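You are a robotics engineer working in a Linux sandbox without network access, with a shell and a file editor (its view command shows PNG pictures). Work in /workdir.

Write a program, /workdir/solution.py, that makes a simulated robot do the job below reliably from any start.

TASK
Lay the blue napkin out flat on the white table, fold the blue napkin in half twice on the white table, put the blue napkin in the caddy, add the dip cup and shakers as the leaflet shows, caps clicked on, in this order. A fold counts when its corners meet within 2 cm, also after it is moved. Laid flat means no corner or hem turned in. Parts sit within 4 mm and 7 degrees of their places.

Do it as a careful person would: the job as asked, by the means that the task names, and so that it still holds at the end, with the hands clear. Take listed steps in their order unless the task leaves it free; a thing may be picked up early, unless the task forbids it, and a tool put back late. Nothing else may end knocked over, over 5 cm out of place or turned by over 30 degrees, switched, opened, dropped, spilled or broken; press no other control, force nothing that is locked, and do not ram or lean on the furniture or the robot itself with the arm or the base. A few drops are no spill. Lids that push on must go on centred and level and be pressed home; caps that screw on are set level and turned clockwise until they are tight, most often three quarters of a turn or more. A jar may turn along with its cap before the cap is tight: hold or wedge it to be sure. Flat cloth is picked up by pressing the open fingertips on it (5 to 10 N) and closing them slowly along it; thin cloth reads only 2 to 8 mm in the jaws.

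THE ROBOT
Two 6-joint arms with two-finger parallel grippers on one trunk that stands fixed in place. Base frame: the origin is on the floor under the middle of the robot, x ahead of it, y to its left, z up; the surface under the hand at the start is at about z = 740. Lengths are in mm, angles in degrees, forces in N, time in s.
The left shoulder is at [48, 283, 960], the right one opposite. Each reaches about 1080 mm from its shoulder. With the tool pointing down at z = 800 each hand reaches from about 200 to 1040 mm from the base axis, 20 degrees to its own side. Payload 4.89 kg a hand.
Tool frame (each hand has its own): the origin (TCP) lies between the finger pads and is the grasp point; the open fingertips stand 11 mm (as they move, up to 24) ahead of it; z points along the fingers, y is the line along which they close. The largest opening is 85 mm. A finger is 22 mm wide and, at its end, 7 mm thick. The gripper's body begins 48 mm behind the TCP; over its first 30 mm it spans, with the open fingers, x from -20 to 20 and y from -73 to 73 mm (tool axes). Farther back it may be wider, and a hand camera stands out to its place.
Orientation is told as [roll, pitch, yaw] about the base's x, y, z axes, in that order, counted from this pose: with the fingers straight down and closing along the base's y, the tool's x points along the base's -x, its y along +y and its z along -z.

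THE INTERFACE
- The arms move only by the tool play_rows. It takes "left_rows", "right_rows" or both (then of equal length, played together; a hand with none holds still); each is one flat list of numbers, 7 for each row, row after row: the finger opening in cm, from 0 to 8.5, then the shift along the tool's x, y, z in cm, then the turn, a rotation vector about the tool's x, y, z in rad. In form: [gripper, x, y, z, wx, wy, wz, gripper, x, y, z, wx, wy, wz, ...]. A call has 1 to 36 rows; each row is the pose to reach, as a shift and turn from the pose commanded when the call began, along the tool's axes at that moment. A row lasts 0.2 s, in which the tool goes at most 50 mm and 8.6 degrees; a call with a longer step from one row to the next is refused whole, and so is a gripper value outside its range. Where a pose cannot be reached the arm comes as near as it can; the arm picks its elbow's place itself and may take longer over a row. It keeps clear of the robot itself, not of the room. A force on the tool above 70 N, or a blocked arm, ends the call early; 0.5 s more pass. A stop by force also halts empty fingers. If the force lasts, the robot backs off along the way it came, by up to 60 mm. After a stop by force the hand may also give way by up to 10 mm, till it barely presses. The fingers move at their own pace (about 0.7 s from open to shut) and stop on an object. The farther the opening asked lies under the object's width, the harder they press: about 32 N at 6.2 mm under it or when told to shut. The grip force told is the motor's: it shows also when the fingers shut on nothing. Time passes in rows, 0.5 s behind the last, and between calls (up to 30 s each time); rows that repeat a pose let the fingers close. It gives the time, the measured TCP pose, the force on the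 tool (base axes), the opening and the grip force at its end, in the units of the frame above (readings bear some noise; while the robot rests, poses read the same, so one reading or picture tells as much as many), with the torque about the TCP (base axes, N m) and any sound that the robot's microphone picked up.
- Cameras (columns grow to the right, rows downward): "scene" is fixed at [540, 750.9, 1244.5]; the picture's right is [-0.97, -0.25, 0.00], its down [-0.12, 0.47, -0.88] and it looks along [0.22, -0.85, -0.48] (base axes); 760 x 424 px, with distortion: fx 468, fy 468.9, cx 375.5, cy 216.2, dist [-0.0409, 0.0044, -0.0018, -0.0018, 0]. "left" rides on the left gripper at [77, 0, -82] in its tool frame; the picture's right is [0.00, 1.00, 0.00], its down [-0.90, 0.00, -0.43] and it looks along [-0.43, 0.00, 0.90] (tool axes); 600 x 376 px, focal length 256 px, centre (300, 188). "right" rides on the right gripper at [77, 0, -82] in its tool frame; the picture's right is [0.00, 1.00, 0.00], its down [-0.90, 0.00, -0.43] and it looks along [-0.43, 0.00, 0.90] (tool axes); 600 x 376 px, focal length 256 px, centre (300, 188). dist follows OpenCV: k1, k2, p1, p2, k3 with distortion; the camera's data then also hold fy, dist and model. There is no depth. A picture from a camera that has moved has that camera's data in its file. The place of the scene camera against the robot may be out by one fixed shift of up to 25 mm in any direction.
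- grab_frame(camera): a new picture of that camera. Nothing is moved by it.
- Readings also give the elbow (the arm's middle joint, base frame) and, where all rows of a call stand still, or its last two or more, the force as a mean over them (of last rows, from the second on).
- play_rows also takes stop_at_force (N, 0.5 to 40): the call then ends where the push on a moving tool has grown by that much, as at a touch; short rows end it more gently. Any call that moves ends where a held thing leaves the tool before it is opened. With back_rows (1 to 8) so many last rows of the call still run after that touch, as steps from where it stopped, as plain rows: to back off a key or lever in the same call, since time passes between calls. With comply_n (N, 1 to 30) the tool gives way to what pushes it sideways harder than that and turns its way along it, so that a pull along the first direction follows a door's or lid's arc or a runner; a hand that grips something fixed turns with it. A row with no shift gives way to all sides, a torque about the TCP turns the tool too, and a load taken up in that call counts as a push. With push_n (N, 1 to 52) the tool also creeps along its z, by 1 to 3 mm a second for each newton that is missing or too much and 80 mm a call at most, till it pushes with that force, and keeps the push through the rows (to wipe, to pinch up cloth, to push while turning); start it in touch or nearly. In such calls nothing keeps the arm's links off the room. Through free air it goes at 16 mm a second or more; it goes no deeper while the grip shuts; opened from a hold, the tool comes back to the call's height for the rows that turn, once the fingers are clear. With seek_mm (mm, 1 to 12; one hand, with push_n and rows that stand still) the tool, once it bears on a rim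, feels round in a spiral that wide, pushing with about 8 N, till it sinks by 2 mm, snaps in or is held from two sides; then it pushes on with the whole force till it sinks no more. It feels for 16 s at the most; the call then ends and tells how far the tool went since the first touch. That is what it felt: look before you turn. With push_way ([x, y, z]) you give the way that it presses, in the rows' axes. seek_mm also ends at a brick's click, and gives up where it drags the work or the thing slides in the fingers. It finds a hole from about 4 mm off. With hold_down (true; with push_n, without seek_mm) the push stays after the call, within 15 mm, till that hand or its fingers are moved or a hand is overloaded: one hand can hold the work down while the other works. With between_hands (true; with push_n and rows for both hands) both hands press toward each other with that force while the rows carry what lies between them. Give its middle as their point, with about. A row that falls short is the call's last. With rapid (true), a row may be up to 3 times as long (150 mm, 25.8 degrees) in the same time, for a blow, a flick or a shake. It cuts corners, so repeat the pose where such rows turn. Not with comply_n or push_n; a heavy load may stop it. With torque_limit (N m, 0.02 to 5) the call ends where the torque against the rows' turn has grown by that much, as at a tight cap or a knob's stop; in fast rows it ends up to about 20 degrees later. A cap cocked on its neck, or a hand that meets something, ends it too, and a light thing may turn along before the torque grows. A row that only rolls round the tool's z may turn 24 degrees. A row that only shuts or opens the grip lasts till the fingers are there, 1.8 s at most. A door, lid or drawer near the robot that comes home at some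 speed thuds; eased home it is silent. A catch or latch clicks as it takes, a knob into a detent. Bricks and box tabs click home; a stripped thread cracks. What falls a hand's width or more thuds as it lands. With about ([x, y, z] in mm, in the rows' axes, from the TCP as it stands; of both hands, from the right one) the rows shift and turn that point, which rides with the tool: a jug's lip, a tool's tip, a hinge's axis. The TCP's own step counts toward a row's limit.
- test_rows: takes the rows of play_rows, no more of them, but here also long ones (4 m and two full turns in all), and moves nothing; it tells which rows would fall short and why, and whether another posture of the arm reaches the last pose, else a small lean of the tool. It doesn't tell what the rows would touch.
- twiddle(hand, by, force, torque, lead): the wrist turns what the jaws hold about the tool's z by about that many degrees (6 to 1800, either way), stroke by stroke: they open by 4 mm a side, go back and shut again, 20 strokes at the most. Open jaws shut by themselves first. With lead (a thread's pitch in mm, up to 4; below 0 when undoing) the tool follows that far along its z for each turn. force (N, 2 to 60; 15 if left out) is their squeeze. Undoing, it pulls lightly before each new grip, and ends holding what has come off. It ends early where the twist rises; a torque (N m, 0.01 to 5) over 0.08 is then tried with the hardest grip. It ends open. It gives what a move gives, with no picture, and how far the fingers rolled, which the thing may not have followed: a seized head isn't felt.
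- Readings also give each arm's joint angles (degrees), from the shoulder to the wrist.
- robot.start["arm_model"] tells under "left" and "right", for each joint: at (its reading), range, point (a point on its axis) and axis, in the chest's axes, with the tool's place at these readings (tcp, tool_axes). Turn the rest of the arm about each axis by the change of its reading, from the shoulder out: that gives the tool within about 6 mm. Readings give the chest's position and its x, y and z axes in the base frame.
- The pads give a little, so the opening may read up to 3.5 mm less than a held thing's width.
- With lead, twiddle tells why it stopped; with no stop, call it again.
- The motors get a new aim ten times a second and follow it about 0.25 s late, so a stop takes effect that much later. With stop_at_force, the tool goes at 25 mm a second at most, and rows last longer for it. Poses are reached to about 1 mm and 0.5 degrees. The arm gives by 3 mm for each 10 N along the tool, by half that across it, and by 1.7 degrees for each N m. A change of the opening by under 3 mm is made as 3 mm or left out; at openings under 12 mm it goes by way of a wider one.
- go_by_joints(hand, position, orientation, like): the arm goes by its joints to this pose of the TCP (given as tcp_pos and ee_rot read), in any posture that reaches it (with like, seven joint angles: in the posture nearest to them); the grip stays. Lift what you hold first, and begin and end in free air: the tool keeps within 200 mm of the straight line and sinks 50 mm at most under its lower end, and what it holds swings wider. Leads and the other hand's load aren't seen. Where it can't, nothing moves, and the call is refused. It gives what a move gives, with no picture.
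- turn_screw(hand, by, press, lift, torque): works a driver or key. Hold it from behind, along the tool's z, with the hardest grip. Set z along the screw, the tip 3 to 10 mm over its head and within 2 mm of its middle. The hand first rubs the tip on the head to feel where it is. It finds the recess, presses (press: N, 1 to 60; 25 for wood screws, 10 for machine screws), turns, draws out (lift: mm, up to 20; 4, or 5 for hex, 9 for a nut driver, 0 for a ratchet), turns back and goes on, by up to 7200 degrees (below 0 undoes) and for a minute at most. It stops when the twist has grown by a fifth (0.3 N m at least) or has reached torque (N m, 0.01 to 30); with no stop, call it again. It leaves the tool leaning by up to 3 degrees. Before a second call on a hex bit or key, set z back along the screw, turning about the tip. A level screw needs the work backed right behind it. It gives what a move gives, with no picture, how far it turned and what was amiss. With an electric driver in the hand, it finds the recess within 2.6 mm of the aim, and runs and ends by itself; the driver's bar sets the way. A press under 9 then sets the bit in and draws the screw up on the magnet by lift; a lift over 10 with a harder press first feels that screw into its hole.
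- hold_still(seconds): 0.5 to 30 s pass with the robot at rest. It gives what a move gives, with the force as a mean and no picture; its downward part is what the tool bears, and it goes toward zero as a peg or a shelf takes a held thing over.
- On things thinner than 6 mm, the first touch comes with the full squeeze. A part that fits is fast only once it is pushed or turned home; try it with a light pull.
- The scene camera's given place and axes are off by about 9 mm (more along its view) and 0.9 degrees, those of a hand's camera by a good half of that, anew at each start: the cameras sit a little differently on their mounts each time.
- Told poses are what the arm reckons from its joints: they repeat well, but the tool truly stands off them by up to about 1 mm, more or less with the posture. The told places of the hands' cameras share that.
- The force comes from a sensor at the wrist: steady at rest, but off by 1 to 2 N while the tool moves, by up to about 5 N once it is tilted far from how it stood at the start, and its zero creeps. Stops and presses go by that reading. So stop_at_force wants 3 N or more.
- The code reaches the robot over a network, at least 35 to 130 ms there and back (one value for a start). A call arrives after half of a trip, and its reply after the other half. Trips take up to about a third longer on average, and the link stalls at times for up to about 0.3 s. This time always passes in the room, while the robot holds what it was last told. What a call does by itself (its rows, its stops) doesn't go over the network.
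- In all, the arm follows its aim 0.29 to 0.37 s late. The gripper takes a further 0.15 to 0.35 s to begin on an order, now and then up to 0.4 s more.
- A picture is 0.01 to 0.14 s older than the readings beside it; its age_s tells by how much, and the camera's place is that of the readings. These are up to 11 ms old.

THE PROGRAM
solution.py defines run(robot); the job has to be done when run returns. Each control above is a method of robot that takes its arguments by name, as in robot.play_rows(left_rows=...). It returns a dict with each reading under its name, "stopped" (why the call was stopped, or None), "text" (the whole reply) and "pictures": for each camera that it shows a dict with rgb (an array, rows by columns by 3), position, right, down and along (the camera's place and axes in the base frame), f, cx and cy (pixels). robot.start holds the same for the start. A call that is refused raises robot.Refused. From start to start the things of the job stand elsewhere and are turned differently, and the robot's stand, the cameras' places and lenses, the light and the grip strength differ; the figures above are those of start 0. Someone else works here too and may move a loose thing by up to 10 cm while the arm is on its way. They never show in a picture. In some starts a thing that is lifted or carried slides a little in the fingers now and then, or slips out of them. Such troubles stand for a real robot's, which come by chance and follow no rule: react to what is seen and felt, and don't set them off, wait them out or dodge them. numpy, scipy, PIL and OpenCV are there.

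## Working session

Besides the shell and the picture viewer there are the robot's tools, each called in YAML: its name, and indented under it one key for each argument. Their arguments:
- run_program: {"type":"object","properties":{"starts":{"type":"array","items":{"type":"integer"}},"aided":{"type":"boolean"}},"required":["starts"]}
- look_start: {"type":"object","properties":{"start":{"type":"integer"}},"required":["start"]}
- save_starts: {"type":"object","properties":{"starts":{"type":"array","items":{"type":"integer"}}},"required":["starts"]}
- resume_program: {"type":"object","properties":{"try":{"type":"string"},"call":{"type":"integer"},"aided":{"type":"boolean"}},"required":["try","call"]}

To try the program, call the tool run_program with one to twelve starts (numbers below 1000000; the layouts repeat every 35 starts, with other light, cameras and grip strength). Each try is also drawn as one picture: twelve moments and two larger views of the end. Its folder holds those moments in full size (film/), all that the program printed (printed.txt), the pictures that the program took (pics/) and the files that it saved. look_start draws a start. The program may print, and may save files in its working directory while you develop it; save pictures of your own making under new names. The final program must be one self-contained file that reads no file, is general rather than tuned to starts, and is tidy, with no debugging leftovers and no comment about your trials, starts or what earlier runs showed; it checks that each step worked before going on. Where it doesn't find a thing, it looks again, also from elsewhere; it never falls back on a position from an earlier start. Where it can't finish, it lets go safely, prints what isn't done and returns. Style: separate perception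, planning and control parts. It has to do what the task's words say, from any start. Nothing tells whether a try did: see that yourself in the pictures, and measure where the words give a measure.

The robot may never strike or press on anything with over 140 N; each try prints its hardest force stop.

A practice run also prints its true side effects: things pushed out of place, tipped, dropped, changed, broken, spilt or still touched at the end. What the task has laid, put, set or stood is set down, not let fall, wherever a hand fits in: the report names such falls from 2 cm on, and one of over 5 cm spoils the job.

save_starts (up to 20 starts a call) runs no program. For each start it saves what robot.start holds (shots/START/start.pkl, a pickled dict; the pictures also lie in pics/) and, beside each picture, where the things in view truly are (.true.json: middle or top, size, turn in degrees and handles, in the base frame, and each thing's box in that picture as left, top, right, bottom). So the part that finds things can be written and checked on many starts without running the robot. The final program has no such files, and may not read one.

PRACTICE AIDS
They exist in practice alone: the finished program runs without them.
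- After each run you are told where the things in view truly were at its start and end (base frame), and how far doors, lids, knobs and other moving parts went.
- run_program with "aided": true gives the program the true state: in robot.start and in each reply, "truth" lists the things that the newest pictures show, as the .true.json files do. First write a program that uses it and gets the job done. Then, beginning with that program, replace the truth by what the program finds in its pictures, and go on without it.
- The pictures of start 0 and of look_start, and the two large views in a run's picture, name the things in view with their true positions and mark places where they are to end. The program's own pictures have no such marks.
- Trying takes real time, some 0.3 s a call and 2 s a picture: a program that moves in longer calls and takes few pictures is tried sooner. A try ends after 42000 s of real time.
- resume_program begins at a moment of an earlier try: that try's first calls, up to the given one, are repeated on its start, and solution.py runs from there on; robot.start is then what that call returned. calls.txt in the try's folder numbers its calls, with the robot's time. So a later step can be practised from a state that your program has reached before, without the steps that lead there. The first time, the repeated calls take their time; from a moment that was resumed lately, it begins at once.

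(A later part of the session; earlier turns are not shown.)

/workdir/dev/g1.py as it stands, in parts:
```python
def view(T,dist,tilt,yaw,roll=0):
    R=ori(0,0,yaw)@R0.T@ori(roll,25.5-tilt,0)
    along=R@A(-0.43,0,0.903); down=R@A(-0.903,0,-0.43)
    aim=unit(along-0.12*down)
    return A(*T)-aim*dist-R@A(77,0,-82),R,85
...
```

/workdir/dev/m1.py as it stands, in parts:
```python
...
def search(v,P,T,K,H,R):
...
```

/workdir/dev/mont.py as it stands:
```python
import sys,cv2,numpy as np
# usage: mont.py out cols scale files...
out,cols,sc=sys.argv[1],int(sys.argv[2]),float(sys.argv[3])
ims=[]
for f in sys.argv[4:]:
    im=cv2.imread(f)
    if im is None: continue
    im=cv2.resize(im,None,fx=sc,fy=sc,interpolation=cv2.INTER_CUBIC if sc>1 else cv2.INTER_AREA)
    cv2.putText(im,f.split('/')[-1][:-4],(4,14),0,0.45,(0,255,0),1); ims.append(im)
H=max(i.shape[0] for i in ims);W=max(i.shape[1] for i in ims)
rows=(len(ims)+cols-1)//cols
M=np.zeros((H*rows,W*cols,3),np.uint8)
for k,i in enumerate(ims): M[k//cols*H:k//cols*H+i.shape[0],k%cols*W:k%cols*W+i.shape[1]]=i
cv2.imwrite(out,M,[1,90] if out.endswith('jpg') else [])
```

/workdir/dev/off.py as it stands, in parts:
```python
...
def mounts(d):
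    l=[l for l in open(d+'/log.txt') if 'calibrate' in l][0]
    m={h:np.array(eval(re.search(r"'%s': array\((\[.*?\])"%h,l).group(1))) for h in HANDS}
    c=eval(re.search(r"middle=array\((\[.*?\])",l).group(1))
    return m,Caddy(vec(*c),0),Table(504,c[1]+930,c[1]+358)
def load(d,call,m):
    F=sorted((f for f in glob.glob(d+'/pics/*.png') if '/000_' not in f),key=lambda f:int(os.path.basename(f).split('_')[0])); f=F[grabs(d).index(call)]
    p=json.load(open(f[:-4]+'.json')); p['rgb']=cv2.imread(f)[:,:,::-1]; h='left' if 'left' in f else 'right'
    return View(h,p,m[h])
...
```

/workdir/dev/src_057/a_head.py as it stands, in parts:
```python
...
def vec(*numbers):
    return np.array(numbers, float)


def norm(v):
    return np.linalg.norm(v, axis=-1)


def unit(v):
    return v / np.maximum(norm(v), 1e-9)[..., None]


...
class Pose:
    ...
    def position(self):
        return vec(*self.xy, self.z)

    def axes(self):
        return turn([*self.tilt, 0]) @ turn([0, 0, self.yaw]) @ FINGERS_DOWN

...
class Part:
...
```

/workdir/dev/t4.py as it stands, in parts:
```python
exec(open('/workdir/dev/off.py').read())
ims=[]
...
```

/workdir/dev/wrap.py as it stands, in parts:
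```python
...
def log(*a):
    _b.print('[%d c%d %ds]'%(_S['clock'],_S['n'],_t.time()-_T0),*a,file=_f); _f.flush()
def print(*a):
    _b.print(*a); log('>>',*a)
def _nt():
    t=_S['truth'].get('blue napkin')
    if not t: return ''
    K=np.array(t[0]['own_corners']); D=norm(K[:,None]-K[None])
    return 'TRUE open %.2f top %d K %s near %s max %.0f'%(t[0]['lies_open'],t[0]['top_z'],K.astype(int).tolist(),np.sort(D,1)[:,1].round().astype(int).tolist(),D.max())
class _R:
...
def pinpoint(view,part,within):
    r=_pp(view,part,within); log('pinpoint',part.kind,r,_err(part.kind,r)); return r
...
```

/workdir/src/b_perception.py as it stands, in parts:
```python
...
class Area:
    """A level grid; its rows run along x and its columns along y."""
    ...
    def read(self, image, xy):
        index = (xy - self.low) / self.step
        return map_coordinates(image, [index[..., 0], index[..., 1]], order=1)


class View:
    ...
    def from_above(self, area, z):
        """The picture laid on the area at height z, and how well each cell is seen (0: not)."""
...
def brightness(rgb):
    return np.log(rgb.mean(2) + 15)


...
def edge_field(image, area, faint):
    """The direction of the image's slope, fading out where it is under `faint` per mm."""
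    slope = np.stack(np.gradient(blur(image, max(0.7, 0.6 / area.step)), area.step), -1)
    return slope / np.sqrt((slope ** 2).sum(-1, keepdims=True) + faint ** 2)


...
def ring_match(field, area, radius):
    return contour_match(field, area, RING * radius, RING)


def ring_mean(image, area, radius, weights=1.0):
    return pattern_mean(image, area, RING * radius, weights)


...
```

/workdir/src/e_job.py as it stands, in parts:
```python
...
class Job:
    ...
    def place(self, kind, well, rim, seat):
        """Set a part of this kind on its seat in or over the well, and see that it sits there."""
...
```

```bash
cd /workdir; grep "calibrate\|see_caddy" runs/062_start114/log.txt | head -3 | cut -c1-330; cat > dev/pp.py <<'E'
exec(open('/workdir/dev/off.py').read())
from collections import defaultdict
R=defaultdict(list); ims=[]
def neck(view,area,top):
    rgb,seen=view.from_above(area,top); light=brightness(rgb)
    e=edge_field(light,area,0.012)
    return (ring_match(e,area,11.8)-0.7*ring_match(e,area,14.5).clip(max=0))/1.3, ring_mean(light,area,13)-np.log(np.quantile(view.grey,0.9)+15), rgb
for d in sorted(glob.glob('/workdir/runs/062_*')):
    m,c,t=mounts(d); L=open(d+'/log.txt').read().split('\n')
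    for i,l in enumerate(L):
        g=re.search(r' c(\d+) .*(BACK|SEATED|pinpoint) ?(-?\d+)? (pepper|salt) shaker',l)
        if not g: continue
        call=int(g.group(1)); v=load(d,call,m); seated=g.group(2)=='SEATED'; back=int(g.group(3) or 0)
        top=818 if seated else 810
        # truth: from the json beside the picture
        F=sorted((f for f in glob.glob(d+'/pics/*.png') if '/000_' not in f),key=lambda f:int(os.path.basename(f).split('_')[0]))
        ax=v.axes[:2,1]; guess=v.position[:2]-unit(ax)*0+unit(ax)*(77+back)
        a=Area(guess-55,guess+55,0.5); s,lv,rgb=neck(v,a,top); s=s*(norm(a.cells-guess)<10)
        k=np.unravel_index(s.argmax(),s.shape); near=norm(a.cells-a.place(k))<3
        p=np.average(a.cells[near],0,np.maximum(s[near]-0.7*s.max(),0)+1e-9)
        old=pinpoint(v,Part(g.group(4)+' shaker',guess,top-70),10); e=re.search(r'err\[(.*?)\]',l)
        err=p-(old-vec(*map(float,e.group(1).split()))) if e and old is not None else vec(np.nan,np.nan)
        R[g.group(4),seated,back].append([s.max(),lv[k],*err])
for k in sorted(R):
    a=np.array(R[k]); print(k,len(a),'score',np.sort(a[:,0])[[0,1,2,len(a)//2]].round(2).tolist(),'light',np.sort(a[:,1])[[0,1,-2,-1]].round(2).tolist(),'err',np.nanmean(a[:,2:],0),np.nanstd(a[:,2:],0),np.nanmax(abs(a[:,2:]),0))
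E
python3 dev/pp.py
```

```text
[33 c18 26s] calibrate Caddy(middle=array([ 688.9, -366.6]), angle=np.float64(-0.18399414506389974)) Table(front=np.float64(502.93742505999705), left_end=None, work_y=np.float64(-8.605776452285227)) {'left': array([-0.8, -5.2, -2.5, -0.5,  0.1,  0.4]), 'right': array([ 1.7,  0.9, -1.4,  0. ,  0.2,  0.2])}
[99 c57 98s] see_caddy [ 693.4 -366.5] -0.21
[142 c82 135s] see_caddy [ 694.2 -366.3] -0.12
('pepper', False, -77) 15 score [0.6, 0.61, 0.63, 0.78] light [-1.32, -1.16, -0.64, -0.45] err [ 0.  -0.6] [0.6 0.8] [1.1 1.6]
('pepper', False, -40) 15 score [0.25, 0.32, 0.37, 0.53] light [-1.98, -1.81, -0.38, -0.36] err [-1.   0.4] [2.5 3.8] [6.4 9.9]
('pepper', False, 0) 27 score [0.3, 0.41, 0.43, 0.72] light [-1.71, -1.66, -0.26, -0.24] err [-0.4 -0.1] [1.3 1.3] [3.6 3.8]
('pepper', True, -77) 12 score [0.5, 0.59, 0.61, 0.81] light [-1.74, -1.69, -1.57, -1.57] err [ 0.5 -0.4] [0.3 0.6] [1.  1.5]
('pepper', True, -40) 12 score [0.32, 0.33, 0.33, 0.41] light [-1.64, -1.6, -1.33, -1.33] err [0.8 3.6] [3.  4.3] [ 6.5 12.6]
('pepper', True, 0) 12 score [0.77, 0.77, 0.79, 0.82] light [-1.37, -1.34, -1.18, -1.17] err [0.1 0.1] [0.5 0.4] [0.9 1.1]
('salt', False, -77) 14 score [0.3, 0.82, 1.0, 1.04] light [-0.14, -0.12, 0.04, 0.08] err [-0.2 -0.4] [0.7 0.4] [1.4 1.3]
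('salt', False, -40) 14 score [0.41, 0.97, 1.0, 1.14] light [-0.49, -0.42, -0.02, -0.01] err [ 0.  -0.2] [0.7 0.4] [1.2 1.1]
('salt', False, 0) 19 score [0.75, 0.75, 0.76, 0.78] light [-0.63, -0.57, -0.15, -0.05] err [-0.2 -0.1] [1.1 0.7] [3.  1.5]
('salt', True, -77) 12 score [1.27, 1.28, 1.28, 1.29] light [-0.42, -0.39, -0.28, -0.27] err [ 0.1 -0. ] [0.4 0.8] [0.9 2. ]
('salt', True, -40) 12 score [0.39, 1.13, 1.16, 1.22] light [-1.21, -0.57, -0.45, -0.43] err [ 0.1 -0.1] [0.4 0.8] [1.  1.7]
('salt', True, 0) 12 score [0.49, 0.76, 0.76, 0.77] light [-0.78, -0.58, -0.47, -0.45] err [0.3 0. ] [0.5 0.7] [1.2 1.7]
```

```bash
cd /workdir; r=runs/061_start104; ls $r/x_*.jpg | wc -l; python3 dev/mont.py dev/a.jpg 6 0.5 $(ls $r/x_*.jpg | sed -n '11,15p;21,27p;37,42p'); awk '/STAGE flat/{n++} n>=2' $r/log.txt | grep "STAGE\|front\|far_corner\|grip\|trying" | cut -c1-190 | sed 's/TRUE open//' | head -50
```

```text
42
[1162 c531 2372s] STAGE flat  0.97 top 753 K [[834, 250, 745], [515, 227, 744], [540, -105, 750], [867, -74, 741]] near [320, 320, 329, 326] max 463
[1188 c544 2410s] front 503 [[494.0, -115.0], [820.0, -114.0], [820.0, 217.0], [492.0, 214.0]]
[1201 c549 2428s] grip [1.6, 1.6] [[819, 217, 745], [500, 215, 753], [500, -113, 753], [823, -113, 741]]
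[1208 c551 2455s] see_far_corner left [754.9 216.5] [756.9 217.5] [[755, 219, 744], [685, 216, 815], [685, -113, 817], [761, -111, 741]]
[1208 c552 2456s] see_far_corner right [ 755.1 -114.2] [ 759.1 -111.2] [[755, 219, 744], [685, 216, 815], [685, -113, 817], [761, -111, 741]]
[1230 c564 2484s] STAGE F1  0.52 top 752 K [[777, 220, 743], [754, 220, 747], [759, -110, 743], [784, -109, 741]] near [23, 23, 25, 25] max 330
[1260 c576 2524s] front 503 [[489.0, -36.0], [823.0, -40.0], [825.0, 131.0], [494.0, 136.0]]
[1273 c581 2547s] grip [2.0, 2.3] [[486, 139, 747], [489, 109, 754], [819, 111, 743], [820, 135, 741]]
[1279 c583 2578s] see_far_corner left [760.4 130.9] [754.4 137.9] [[681, 131, 824], [693, 106, 826], [752, 113, 743], [755, 138, 741]]
[1279 c584 2579s] see_far_corner right [757.6 -40.1] [751.6 -39.1] [[681, 131, 824], [693, 106, 826], [752, 113, 743], [755, 138, 741]]
[1310 c604 2630s] STAGE F2  0.27 top 760 K [[764, 135, 760], [778, 115, 749], [769, 121, 742], [766, 147, 741]] near [23, 13, 13, 23] max 35
[1314 c605 2632s] >> trying again: a hand fell short of its way
[1730 c783 3636s] STAGE flat  0.98 top 749 K [[525, -93, 741], [852, -82, 749], [843, 249, 749], [514, 234, 741]] near [327, 327, 329, 327] max 467
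[1755 c796 3681s] front 503 [[499.0, -117.0], [823.0, -113.0], [819.0, 217.0], [500.0, 210.0]]
[1768 c801 3711s] grip [1.6, 1.6] [[512, -112, 744], [820, -113, 749], [818, 216, 749], [488, 205, 747]]
[1774 c803 3752s] see_far_corner left [754.2 216.7] [758.2 219.7] [[682, -112, 800], [760, -112, 749], [758, 218, 749], [677, 211, 822]]
[1774 c804 3753s] see_far_corner right [ 758.  -112.7] [ 765.  -108.7] [[682, -112, 800], [760, -112, 749], [758, 218, 749], [677, 211, 822]]
[1795 c816 3806s] STAGE F1  0.47 top 767 K [[765, -106, 759], [767, -109, 748], [759, 218, 751], [754, 217, 753]] near [12, 12, 5, 5] max 327
[1825 c829 3885s] front 503 [[496.0, -23.0], [831.0, -31.0], [829.0, 125.0], [502.0, 128.0]]
[1838 c833 3921s] >> trying again: the fingers took no cloth at the table's edge
[2096 c935 4771s] STAGE flat  0.97 top 754 K [[521, -76, 754], [514, 244, 741], [838, 257, 747], [852, -73, 751]] near [320, 320, 324, 330] max 464
[2125 c949 4817s] front 503 [[489.0, -115.0], [821.0, -110.0], [814.0, 218.0], [492.0, 213.0]]
[2138 c954 4840s] grip [1.6, 1.6] [[498, -106, 761], [489, 200, 741], [815, 217, 748], [819, -114, 751]]
[2144 c956 4871s] see_far_corner left [749. 218.] [756.  217.1] [[688, -111, 823], [662, 206, 814], [755, 215, 748], [755, -115, 751]]
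[2144 c957 4872s] see_far_corner right [ 756. -110.] [ 760. -113.] [[688, -111, 823], [662, 206, 814], [755, 215, 748], [755, -115, 751]]
[2165 c969 4912s] STAGE F1  0.50 top 754 K [[766, -109, 742], [747, 204, 754], [760, 214, 741], [766, -115, 742]] near [6, 21, 21, 6] max 329
[2195 c981 4965s] front 503 [[490.0, -35.0], [823.0, -32.0], [818.0, 131.0], [493.0, 129.0]]
[2207 c986 4992s] grip [2.3, 2.0] [[816, 134, 743], [503, 120, 753], [489, 129, 747], [822, 133, 742]]
[2213 c988 5027s] see_far_corner left [753.  131.1] [753.  141.1] [[755, 137, 742], [690, 118, 810], [678, 133, 820], [750, 141, 744]]
[2213 c989 5028s] see_far_corner right [758.  -31.9] [762.  -27.9] [[755, 137, 742], [690, 118, 810], [678, 133, 820], [750, 141, 744]]
[2245 c1009 5089s] STAGE F2  0.27 top 760 K [[756, 138, 741], [755, 127, 742], [773, 139, 753], [750, 142, 742]] near [7, 11, 21, 7] max 26
[2249 c1010 5092s] >> trying again: a hand fell short of its way
[2554 c1135 5934s] STAGE flat  0.98 top 753 K [[808, 316, 753], [848, -7, 742], [516, -45, 741], [493, 276, 750]] near [318, 326, 322, 318] max 464
[2580 c1148 5964s] front 503 [[494.0, -114.0], [817.0, -81.0], [788.0, 243.0], [487.0, 211.0]]
[2593 c1153 5979s] grip [1.6, 1.6] [[785, 246, 752], [821, -77, 742], [490, -115, 749], [500, 208, 754]]
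[2599 c1155 6006s] see_far_corner left [722.9 242.9] [730.4 219.9] [[755, 220, 753], [759, -107, 742], [664, -80, 815], [637, 232, 800]]
[2599 c1156 6007s] see_far_corner right [752.  -81.2] [ 760.  -112.2] [[755, 220, 753], [759, -107, 742], [663, -80, 815], [637, 232, 800]]
[2620 c1168 6036s] STAGE F1  0.54 top 757 K [[758, 217, 753], [773, -109, 743], [761, -88, 757], [700, 221, 741]] near [59, 28, 28, 59] max 338
[2651 c1180 6078s] front 503 [[489.0, -43.0], [824.0, -43.0], [834.0, 119.0], [506.0, 146.0]]
[2664 c1184 6095s] >> trying again: the fingers took no cloth at the table's edge
```

View /workdir/dev/a.jpg

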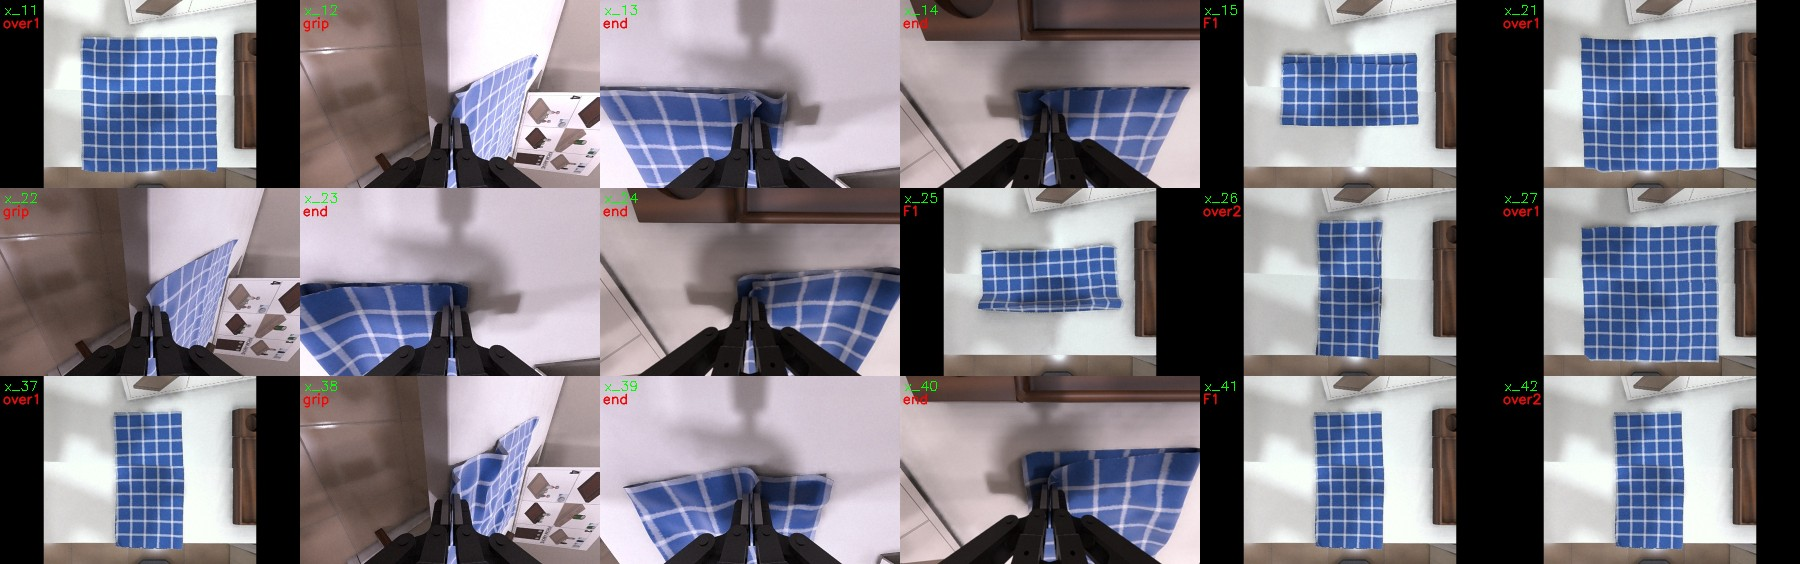

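```bash
cd /workdir; cp -r src dev/src_062; wc -l src/*; cat src/a_head.py
```

```text
  160 src/a_head.py
  476 src/b_perception.py
  418 src/c_planning.py
  610 src/d_control.py
  182 src/e_job.py
 1846 total
"""Lay the napkin flat, fold it twice, put it in the caddy, add the cup and the capped shakers.

Lengths are in mm and angles in degrees, in the robot's base frame.
The parts of this file: geometry, perception, planning, control, the job.
"""
import itertools
from collections import Counter
from contextlib import suppress
from dataclasses import dataclass, replace

import cv2
import numpy as np
from scipy.ndimage import map_coordinates, maximum_filter1d, uniform_filter1d
from scipy.optimize import least_squares
from scipy.spatial.transform import Rotation

HANDS = ("left", "right")
SIDE = {"left": 1, "right": -1}
OTHER = {"left": "right", "right": "left"}
TABLE_Z = 740.0
OPEN = 85.0

NAPKIN_SIDE = 333.0
STRIPE_PITCH = 33.2
STRIPE_HALF_WIDTH = 2.5

CADDY_HALF = np.array([140.0, 108.0])
CADDY_TOP = TABLE_Z + 27
TRAY_MIDDLE = (-32.0, 0.0)
TRAY_HALF = 102.0
TRAY_FLOOR = TABLE_Z + 5
WELL_FLOOR = TABLE_Z + 8

CUP, SALT, PEPPER, CAP = "dip cup", "salt shaker", "pepper shaker", "shaker cap"
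KINDS = (CUP, SALT, PEPPER, CAP, CAP)
HEIGHT = {CUP: 44.0, SALT: 70.0, PEPPER: 70.0, CAP: 16.0}
PART_RADIUS = 20.0
CAP_FOOT = WELL_FLOOR + 60

# The leaflet's order and places, in the caddy's frame (x towards the wells).
WELLS = {CUP: (108.0, 0.0), SALT: (108.0, 74.0), PEPPER: (108.0, -74.0)}


class Setback(Exception):
    """A step did not work; it can be tried again after a new look."""


class GiveUp(Exception):
    """The job cannot be finished."""


# --------------------------------------------------------------------------------------
# Geometry
# --------------------------------------------------------------------------------------

def vec(*numbers):
    return np.array(numbers, float)


def norm(v):
    return np.linalg.norm(v, axis=-1)


def unit(v):
    return v / np.maximum(norm(v), 1e-9)[..., None]


def left_of(v):
    return np.stack([-v[..., 1], v[..., 0]], -1)


def heading(degrees):
    angle = np.radians(degrees)
    return np.stack([np.cos(angle), np.sin(angle)], -1)


def bearing(v):
    """The direction of v, from -90 to 270."""
    return 90 + np.degrees(np.arctan2(-v[0], v[1]))


def at_height(xy, z):
    xy = np.asarray(xy, float)
    return np.concatenate([xy, np.broadcast_to(z, xy.shape[:-1])[..., None]], -1)


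def turn(rotation_vector):
    return Rotation.from_rotvec(np.radians(rotation_vector)).as_matrix()


FINGERS_DOWN = np.diag([-1.0, 1.0, -1.0])


@dataclass(frozen=True)
class Pose:
    """A hand's pose: turned by yaw about the vertical, then tilted about a level axis."""

    xy: np.ndarray
    z: float
    yaw: float = 0.0
    opening: float = OPEN
    tilt: np.ndarray = (0.0, 0.0)

    @classmethod
    def from_numbers(cls, n):
        return cls(n[:2], n[2], n[3], n[4], n[5:])

    def numbers(self):
        return vec(*self.xy, self.z, self.yaw, self.opening, *self.tilt)

    def position(self):
        return vec(*self.xy, self.z)

    def axes(self):
        return turn([*self.tilt, 0]) @ turn([0, 0, self.yaw]) @ FINGERS_DOWN

    def but(self, **changes):
        return replace(self, **changes)

    def raised(self, by):
        return self.but(z=self.z + by)

    def backed_off(self, by):
        x, y, z = self.position() - by * self.axes()[:, 2]
        return self.but(xy=vec(x, y), z=z)


def steps(start, end, count):
    """Evenly spaced poses from one to the other, both included."""
    return [Pose.from_numbers(n) for n in np.linspace(start.numbers(), end.numbers(), count + 1)]


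@dataclass
class Caddy:
    middle: np.ndarray
    angle: float

    def to_base(self, local):
        local, ahead = np.asarray(local, float), heading(self.angle)
        return self.middle + local[..., :1] * ahead + local[..., 1:] * left_of(ahead)

    def to_local(self, xy):
        ahead = heading(self.angle)
        return (xy - self.middle) @ np.stack([ahead, left_of(ahead)], 1)

    def distance(self, xy):
        return norm(np.maximum(abs(self.to_local(xy)) - CADDY_HALF, 0))


@dataclass(eq=False)
class Part:
    kind: str
    xy: np.ndarray
    foot: float = TABLE_Z

    @property
    def top(self):
        return self.foot + HEIGHT[self.kind]
```

```bash
cd /workdir; cat src/b_perception.py
```

```text
# --------------------------------------------------------------------------------------
# Perception
# --------------------------------------------------------------------------------------

OPEN_FINGER = np.array([(0, 376), (0, 335), (110, 285), (162, 222), (222, 222), (222, 305),
                        (170, 376)])


class Area:
    """A level grid; its rows run along x and its columns along y."""

    def __init__(self, low, high, step=1.0):
        self.low, self.step = vec(*low), step
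        axes = [np.arange(a, b, step) for a, b in zip(low, high)]
        self.cells = np.stack(np.meshgrid(*axes, indexing="ij"), -1)

    def place(self, index):
        return self.low + np.asarray(index, float) * self.step

    def read(self, image, xy):
        index = (xy - self.low) / self.step
        return map_coordinates(image, [index[..., 0], index[..., 1]], order=1)


class View:
    """A hand camera's picture. The mount (shift, turn) corrects the camera's told pose."""

    def __init__(self, hand, picture, mount):
        self.hand = hand
        self.rgb = white_balanced(picture["rgb"].astype(np.float32))
        self.grey = self.rgb.mean(2)
        self.focal = picture["f"]
        self.centre = vec(picture["cx"], picture["cy"])
        self.told_position = vec(*picture["position"])
        self.told_axes = np.array([picture[k] for k in ("right", "down", "along")], float).T
        self.clear = np.zeros(self.grey.shape, np.float32)
        self.clear[3:-24, 3:-3] = 1
        mirrored = OPEN_FINGER * [-1, 1] + [self.grey.shape[1], 0]
        cv2.fillPoly(self.clear, [OPEN_FINGER, mirrored], 0)
        self.remount(mount)

    def remount(self, mount):
        self.position = self.told_position + self.told_axes @ mount[:3]
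        self.axes = self.told_axes @ turn(mount[3:])

    def project(self, points):
        local = (points - self.position) @ self.axes
        return self.centre + self.focal * local[..., :2] / np.maximum(local[..., 2:], 1)

    def from_above(self, area, z):
        """The picture laid on the area at height z, and how well each cell is seen (0: not)."""
        pixels = self.project(at_height(area.cells, z)).astype(np.float32)
        rgb = cv2.remap(self.rgb, pixels, None, cv2.INTER_CUBIC, borderMode=cv2.BORDER_REPLICATE)
        seen = cv2.remap(self.clear, pixels, None, cv2.INTER_NEAREST)
        height = self.position[2] - z
        distance = np.hypot(norm(area.cells - self.position[:2]), height)
        return np.maximum(rgb, 0), seen * (200 * height / distance ** 2) ** 4


def read_picture(image, pixels):
    return map_coordinates(image, [pixels[..., 1], pixels[..., 0]], order=1)


def blur(image, sigma):
    return cv2.GaussianBlur(image.astype(np.float32), (0, 0), sigma)


def disc(diameter):
    return cv2.getStructuringElement(cv2.MORPH_ELLIPSE, (diameter, diameter))


def brightness(rgb):
    return np.log(rgb.mean(2) + 15)


def blueness(rgb):
    return (rgb[..., 2] - rgb[..., 0]) / (rgb.sum(2) + 30)


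def greenness(rgb):
    return (2 * rgb[..., 1] - rgb[..., 0] - rgb[..., 2]) / (rgb.sum(2) + 30)


def white_balanced(rgb):
    """The picture with its bright, nearly colourless parts (the table) made grey."""
    pale = (abs(blueness(rgb)) < 0.08) & (rgb.mean(2) >= np.median(rgb.mean(2)))
    tint = np.median(rgb[pale], 0) if pale.sum() > 2000 else np.ones(3, np.float32)
    return rgb * (tint.mean() / tint)


def edge_field(image, area, faint):
    """The direction of the image's slope, fading out where it is under `faint` per mm."""
    slope = np.stack(np.gradient(blur(image, max(0.7, 0.6 / area.step)), area.step), -1)
    return slope / np.sqrt((slope ** 2).sum(-1, keepdims=True) + faint ** 2)


def pattern_mean(image, area, offsets, weights):
    """For each cell, the weighted mean of the image at the given offsets from it."""
    offsets = offsets / area.step
    reach = int(abs(offsets).max()) + 2
    kernel = np.zeros((2 * reach + 1, 2 * reach + 1), np.float32)
    for corner in itertools.product((0, 1), repeat=2):
        index = np.floor(offsets).astype(int) + corner
        share = np.prod(1 - abs(offsets - index), axis=1)
        np.add.at(kernel, tuple((index + reach).T), share * weights / len(offsets))
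    return cv2.filter2D(image.astype(np.float32), -1, kernel)


def contour_match(field, area, offsets, normals):
    """For each cell, how well the edges follow a contour set there (-1 to 1)."""
    return sum(pattern_mean(field[..., k], area, offsets, normals[:, k]) for k in (0, 1))


RING = heading(np.arange(0, 360, 3.0))


def ring_match(field, area, radius):
    return contour_match(field, area, RING * radius, RING)


def ring_mean(image, area, radius, weights=1.0):
    return pattern_mean(image, area, RING * radius, weights)


def caddy_contour(caddy, per_side):
    """Points along the caddy's four sides, with their outward normals."""
    along = np.linspace(-0.9, 0.9, per_side)[:, None]
    normals = heading(np.arange(4) * 90.0)
    local = np.vstack([(n + along * left_of(n)) * CADDY_HALF for n in normals])
    normals = np.repeat(heading(np.arange(4) * 90.0 + caddy.angle), per_side, 0)
    return caddy.to_base(local), normals


def find_caddy(view):
    """The caddy's rough place, as the dark rectangle of its size; None if it isn't in view."""
    area = Area(view.position[:2] - (350, 500), view.position[:2] + (450, 500), 4.0)
    rgb, seen = view.from_above(area, CADDY_TOP - 5)
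    field = edge_field(brightness(rgb), area, 0.02) * (seen > 0)[..., None]
    found, best = None, 0.55
    for angle in range(-88, 90, 4):
        score = contour_match(field, area, *caddy_contour(Caddy(vec(0, 0), angle), 60))
        if score.max() > best:
            best = score.max()
            found = Caddy(area.place(np.unravel_index(score.argmax(), score.shape)), angle)
    return found


def caddy_silhouette(view, caddy):
    xy, normals = caddy_contour(caddy, 30)
    faces_camera = ((view.position[:2] - xy) * normals).sum(1) > 0
    return at_height(xy, np.where(faces_camera, TABLE_Z, CADDY_TOP)), at_height(normals, 0.0)


def trace_caddy(view, caddy, reach):
    """Dark-to-bright edges within `reach` pixels of the caddy's expected silhouette."""
    points, normals = caddy_silhouette(view, caddy)
    pixels = view.project(points)
    along = unit(view.project(points + np.cross(normals, [0, 0, 1])) - pixels)
    across = left_of(along)
    across *= np.sign(((view.project(points + normals) - pixels) * across).sum(1))[:, None]
    steps = np.arange(-reach, reach + 0.1, 0.25)
    line = pixels[:, None] + steps[:, None] * across[:, None]
    grey = blur(view.grey, 0.6)
    profile = np.mean([read_picture(grey, line + k * along[:, None]) for k in (-1, 0, 1)], 0)
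    rise = profile[:, 4:] - profile[:, :-4]
    peak, height = rise.argmax(1), rise.max(1)
    weight = np.maximum(rise - 0.6 * height[:, None], 0)
    weight *= abs(np.arange(rise.shape[1]) - peak[:, None]) < 7
    offset = (weight * steps[2:-2]).sum(1) / (weight.sum(1) + 1e-9)
    visible = read_picture(view.clear, line).min(1) > 0.9
    good = visible & (height > 6) & (peak > 0) & (peak < rise.shape[1] - 1)
    return good, (pixels + offset[:, None] * across)[good], across[good], visible.sum()


def fit_caddy(views, caddy, mounts, calibrate=()):
    """Fit the caddy's place, and the mounts of the hands in `calibrate`, to its silhouettes.

    Returns the caddy and the mounts, or None if too little of the silhouettes agrees.
    """
    def unpack(x):
        fitted = {**mounts, **dict(zip(calibrate, x[4:].reshape(-1, 6)))}
        for view in views:
            view.remount(fitted[view.hand])
        return Caddy(x[:2], x[2]), fitted

    def misfit(x, edges):
        model, _ = unpack(x)
        gaps = [((view.project(caddy_silhouette(view, model)[0][good]) - found) * across).sum(1)
                for view, (good, found, across, _) in zip(views, edges)]
        return np.concatenate([np.concatenate(gaps) + x[3], x[3:] * stiffness])

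    stiffness = np.concatenate([[1.0]] + [[0.1] * 3 + [1.0] * 3] * len(calibrate))
    x = np.concatenate([caddy.middle, [caddy.angle, 0]] + [mounts[hand] for hand in calibrate])
    for reach in (16, 10, 5, 3, 2):
        edges = [trace_caddy(view, unpack(x)[0], reach) for view in views]
        x = least_squares(misfit, x, loss="cauchy", f_scale=reach / 6, args=(edges,)).x
    agreeing = (abs(misfit(x, edges)) < 1).sum()
    if agreeing < max(0.6 * sum(edge[3] for edge in edges), 35 * len(views)):
        return None
    return unpack(x)


def find_table_edge(views, low, high, axis):
    """Where the innermost long straight edge crosses `axis` (0: the front, 1: the left end)."""
    area = Area(low, high)
    total, weight = 0, 0
    for view in views:
        rgb, seen = view.from_above(area, TABLE_Z)
        seen = cv2.erode((seen > 0).astype(np.uint8), disc(9))
        slope = edge_field(brightness(rgb), area, 0.01)[..., axis]
        total = total + (slope * seen).sum(1 - axis)
        weight = weight + seen.sum(1 - axis)
    strength = abs(total) / np.maximum(weight, 120)
    peaks = np.flatnonzero((strength == maximum_filter1d(strength, 9)) & (strength > 0.6))
    if len(peaks) == 0:
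        return None
    return low[axis] + (peaks[0] if axis else peaks[-1])


def hole_crown(light, area):
    """How clearly each cell is the middle one of a cap's nine holes."""
    spots = blur(light, 1.8 / area.step) - blur(light, 0.7 / area.step)

    def shifted(offset):
        move = np.hstack([np.eye(2), -offset[::-1, None] / area.step])
        return cv2.warpAffine(spots, move, spots.shape[::-1])

    crown = np.array([shifted(7.8 * way) for way in heading(np.arange(48) * 7.5)])
    best = 0
    for phase in range(6):
        holes = np.sort(np.concatenate([crown[phase::6], spots[None]]), 0)
        between = np.maximum(crown[(phase + 3) % 6::6].mean(0), 0)
        best = np.maximum(best, (holes[1] - between) / (abs(holes[4:]).mean(0) + 0.012))
    return best


def part_score(view, area, kind, foot):
    """How much each cell looks like the middle of such an upright part, and how well it's seen."""
    top = foot + HEIGHT[kind]
    rgb, seen = view.from_above(area, top)
    light, green = brightness(rgb), greenness(rgb)
    darkness = ring_mean(light, area, 34) - ring_mean(light, area, 12)
    if kind == CUP:
        edges = edge_field(green, area, 0.015)
        score = (ring_match(edges, area, 16.8) - ring_match(edges, area, 20.0)) / 1.5
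    elif kind == SALT:
        edges = edge_field(light, area, 0.012)
        score = ring_match(edges, area, 11.8) - 0.7 * ring_match(edges, area, 14.5).clip(max=0)
        score *= np.clip(4 - darkness / 0.28, 0, 1) / 1.3
    elif kind == PEPPER:
        edges = edge_field(brightness(view.from_above(area, top - 12)[0]), area, 0.03)
        score = ring_match(edges, area, 19.5) * np.clip(darkness / 0.5 - 0.7, 0, 1) / 0.85
    else:
        score = hole_crown(light, area) / 0.5
    if kind != CUP:
        score *= np.clip(2 - ring_mean(green, area, 17) / 0.025, 0, 1)
    score *= np.clip(2 - abs(ring_mean(blueness(rgb), area, 8)) / 0.08, 0, 1)
    return score, seen * cv2.erode((seen > 0).astype(np.uint8), disc(2 * int(14 / area.step) + 1))


def part_map(views, area, kind, foot):
    scores, weights = zip(*(part_score(view, area, kind, foot) for view in views))
    scores = np.array([blur(cv2.dilate(score, disc(5)), 1.0) for score in scores])
    return (scores * weights).sum(0) / (np.sum(weights, 0) + 1e-4)


def find_parts(views, area, bare, kinds):
    """The best matches for the wanted kinds, among upright parts on the area's bare cells."""
    maps = {kind: part_map(views, area, kind, TABLE_Z) * bare for kind in HEIGHT}
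    wanted, parts = list(kinds), []
    while wanted:
        kind = max(maps, key=lambda k: maps[k].max())
        if maps[kind].max() < 0.66:
            break
        xy = area.place(np.unravel_index(maps[kind].argmax(), maps[kind].shape))
        if kind in wanted:
            wanted.remove(kind)
            parts.append(Part(kind, xy))
        for score in maps.values():
            score[norm(area.cells - xy) < 1.7 * PART_RADIUS] = 0
        if kind not in wanted:
            maps[kind][:] = 0
    return parts


def pinpoint(view, part, within):
    """The part's exact place in a close view, or None if it isn't near where it should be."""
    area = Area(part.xy - within - 40, part.xy + within + 40, 0.5)
    score, seen = part_score(view, area, part.kind, part.foot)
    score *= (seen > 0) & (norm(area.cells - part.xy) < within)
    if score.max() < 0.7:
        return None
    near = norm(area.cells - area.place(np.unravel_index(score.argmax(), score.shape))) < 3
    return np.average(area.cells[near], 0, np.maximum(score[near] - 0.7 * score.max(), 0))


@dataclass
class HemMark:
    """Where the hem would lie if it were flat, the way out there, and how far it falls short."""

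    place: np.ndarray
    outward: np.ndarray
    short: float


class Napkin:
    """The napkin's footprint on the table."""

    def __init__(self, area, mask, light):
        self.area, self.light = area, light
        contour = max(cv2.findContours(mask, cv2.RETR_EXTERNAL, cv2.CHAIN_APPROX_NONE)[0],
                      key=cv2.contourArea)
        self.outline = area.place(contour[:, 0, ::-1])
        if cv2.contourArea(self.outline.astype(np.float32), True) < 0:
            self.outline = self.outline[::-1]
        self.cover = cv2.contourArea(contour) / NAPKIN_SIDE ** 2
        outside = cv2.drawContours(np.ones_like(mask), [contour], 0, 0, cv2.FILLED)
        self.gap = cv2.distanceTransform(outside, cv2.DIST_L2, 3)
        middle, size, angle = cv2.minAreaRect(self.outline.astype(np.float32))
        quarter_turns = round(angle / 90)
        self.middle = vec(*middle)
        self.size = vec(*size)[::-1] if quarter_turns % 2 else vec(*size)
        self.ahead = heading(angle - 90 * quarter_turns)
        self.left = left_of(self.ahead)

    def distance(self, xy):
        inside = np.clip(xy, self.area.cells[0, 0], self.area.cells[-1, -1])
        return self.area.read(self.gap, inside) + norm(xy - inside)

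    def corners(self):
        """Near right, far right, far left, near left."""
        ways = [a * self.ahead + b * self.left for a, b in ((-1, -1), (1, -1), (1, 1), (-1, 1))]
        return np.array([self.outline[np.argmax(self.outline @ way)] for way in ways])

    def square_corner(self, rough, ways):
        """Where the two edges that face these ways meet, even if the very corner is rounded."""
        return rough + sum(way * ((self.edge_point(rough - 24 * across, way) - rough) @ way)
                           for way, across in (ways, ways[::-1]))

    def square_corners(self):
        return np.array([self.square_corner(rough, [way * np.sign((rough - self.middle) @ way)
                                                    for way in (self.ahead, self.left)])
                         for rough in self.corners()])

    def sides(self):
        corners = self.corners()
        return norm(np.roll(corners, -1, 0) - corners)

    def edge_point(self, near, outward):
        """Where the outline crosses the line through `near`, on its `outward` side."""
        offsets = self.outline - near
        crossing = offsets[(abs(offsets @ left_of(outward)) < 6) & (abs(offsets @ outward) < 60)]
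        return near + outward * np.quantile(crossing @ outward, 0.7) if len(crossing) else near

    def chords(self, sideways, shares):
        """The ends of lines across the napkin, from left to right or from far to near."""
        near_right, far_right, far_left, near_left = self.corners()
        hems = (((near_left, far_left), (near_right, far_right)) if sideways
                else ((far_right, far_left), (near_right, near_left)))
        chords = []
        for share in shares:
            start, end = (a + share * (b - a) for a, b in hems)
            outward = unit(start - end)
            chords.append((self.edge_point(start, outward), self.edge_point(end, -outward)))
        return np.array(chords)

    def middle_stripe(self, chords):
        """Where the pattern's middle stripe crosses these chords."""
        guess = max(chords, key=lambda chord: norm(chord[1] - chord[0])).mean(0)
        crossings = []
        for start, end in chords:
            along = unit(end - start)
            steps = np.arange((start - guess) @ along + 12, (end - guess) @ along - 12)
            middle = start + along * ((guess - start) @ along)
            strip = middle + steps[:, None, None] * along + np.arange(-8, 9)[:, None] * left_of(along)
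            profile = self.area.read(self.light, strip).mean(1) + 10
            profile = profile / uniform_filter1d(profile, int(STRIPE_PITCH)) - 1
            crossings.append((middle, along, profile @ np.exp(2j * np.pi * steps / STRIPE_PITCH)))
        common = sum(wave for _, _, wave in crossings)
        return np.array([middle + along * STRIPE_PITCH / (2 * np.pi)
                         * (np.angle(common) + np.angle(wave / common))
                         for middle, along, wave in crossings])

    def middle_line(self, chords):
        """The cloth's middle on these chords: it runs along one side of the middle stripe."""
        stripe = self.middle_stripe(chords)
        to_start, to_end = np.quantile(norm(chords - stripe[:, None]), 0.7, axis=0)
        aside = np.clip((to_end - to_start) / 2, -STRIPE_HALF_WIDTH, STRIPE_HALF_WIDTH)
        return stripe + aside * unit(chords[:, 1] - chords[:, 0])

    def crease_ends(self, sideways):
        """The ends of the line that halves the sideways or the other chords, with the ways out."""
        chords = self.chords(sideways, np.linspace(0.12, 0.88, 6))
        line = self.middle_line(chords)
        if self.cover < 0.6:
            # Layers that are shifted against each other share the error if the outline is halved.
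            uncurled = norm(chords[:, 1] - chords[:, 0]) > NAPKIN_SIDE
            line[uncurled] = chords[uncurled].mean(1)
        along = unit(line[3:].mean(0) - line[:3].mean(0))
        half = self.size[0 if sideways else 1] / 2
        return [(self.edge_point(line.mean(0) + half * way, way), way) for way in (along, -along)]

    def hem_marks(self):
        """Marks along the far, near, left and right hem of an open napkin, and at its corners."""
        hems = []
        for sideways, shares in ((False, (0.05, 0.15, 0.38, 0.62, 0.85, 0.95)),
                                 (True, (0.15, 0.38, 0.62, 0.85))):
            chords = self.chords(sideways, shares)
            middles = self.middle_line(chords)
            hems += [[HemMark(middle + unit(end - middle) * NAPKIN_SIDE / 2, unit(end - middle),
                              NAPKIN_SIDE / 2 - norm(end - middle))
                      for end, middle in zip(ends, middles)] for ends in chords.swapaxes(0, 1)]
        far, near, left, right = hems
        corners = []
        for end, side in ((far[0], right[-1]), (far[-1], left[-1]), (near[0], right[0]), (near[-1], left[0])):
            place = end.place + side.outward * ((side.place - end.place) @ side.outward)
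            outward = unit(end.outward + side.outward)
            corners.append(HemMark(place, outward, ((place - self.outline) @ outward).min() - 3))
        return far + near + left + right + corners

    def inward(self, tip):
        return unit(self.outline[norm(self.outline - tip) < 30].mean(0) - tip)

    def sharpness(self):
        """How far each outline point stands out from its neighbours: about 11 at a corner."""
        smooth = uniform_filter1d(self.outline, 55, axis=0, mode="wrap")
        inward = left_of(unit(np.roll(smooth, -1, 0) - np.roll(smooth, 1, 0)))
        return ((smooth - self.outline) * inward).sum(1)

    def fills_rectangle(self, length, width, slack):
        return (np.all(abs(self.size - (length, width)) < slack)
                and self.cover * NAPKIN_SIDE ** 2 > (length - slack) * (width - slack))

    def is_open(self):
        """Whether it lies spread out, if maybe with curled hems."""
        return (self.cover > 0.86 and self.sides().min() > NAPKIN_SIDE - 50
                and self.size.max() < NAPKIN_SIDE + 25)

    def follows_pattern(self, start, end):
        """How well the check pattern just inside this edge is lined up with it (-1 to 1)."""
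        along = unit(end - start)
        strip = (start + np.arange(15, norm(end - start) - 15)[:, None, None] * along
                 + np.arange(8, 45)[:, None] * left_of(along))
        dx, dy = np.gradient(blur(self.area.read(self.light, strip), 1.2))
        slope = dx + 1j * dy
        return (np.cos(4 * np.angle(slope)) * abs(slope) ** 2).sum() / (abs(slope) ** 2).sum()

    def hems(self):
        """Long straight edges that run with the pattern, as (start, end), anticlockwise."""
        simple = cv2.approxPolyDP(self.outline.astype(np.float32), 2.5, True)[:, 0].astype(float)
        hems = []
        for first, count in itertools.product(range(len(simple)), range(1, len(simple) - 1)):
            chain = simple[(first + np.arange(count + 1)) % len(simple)]
            start, end = chain[0], chain[-1]
            bow = abs((chain - start) @ left_of(unit(end - start))).max()
            if 245 < norm(end - start) < NAPKIN_SIDE + 15 and bow < 18:
                hems.append((start, end))
        return [hem for hem in hems if self.follows_pattern(*hem) > 0.45]


def find_napkin(views, area, z=TABLE_Z + 2):
    """The largest blue patch that all the views agree on, or None."""
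    pictures, weights = map(np.array, zip(*(view.from_above(area, z) for view in views)))
    blue = np.array([blur(blueness(rgb), 1.0) for rgb in pictures])
    blue = np.where(weights > 0, blue, np.inf).min(0)
    blue[np.isinf(blue)] = 0
    core = cv2.morphologyEx((blue > 0.13).astype(np.uint8), cv2.MORPH_CLOSE, disc(15))
    core = cv2.morphologyEx(core, cv2.MORPH_OPEN, disc(5))
    if core.sum() < 4000:
        return None
    mask = core | (cv2.dilate(core, disc(11)) & (blue > 0.065))
    mask = cv2.morphologyEx(mask, cv2.MORPH_OPEN, disc(3))
    light = np.take_along_axis(pictures[..., 0], weights.argmax(0)[None], 0)[0]
    return Napkin(area, mask, light)
```

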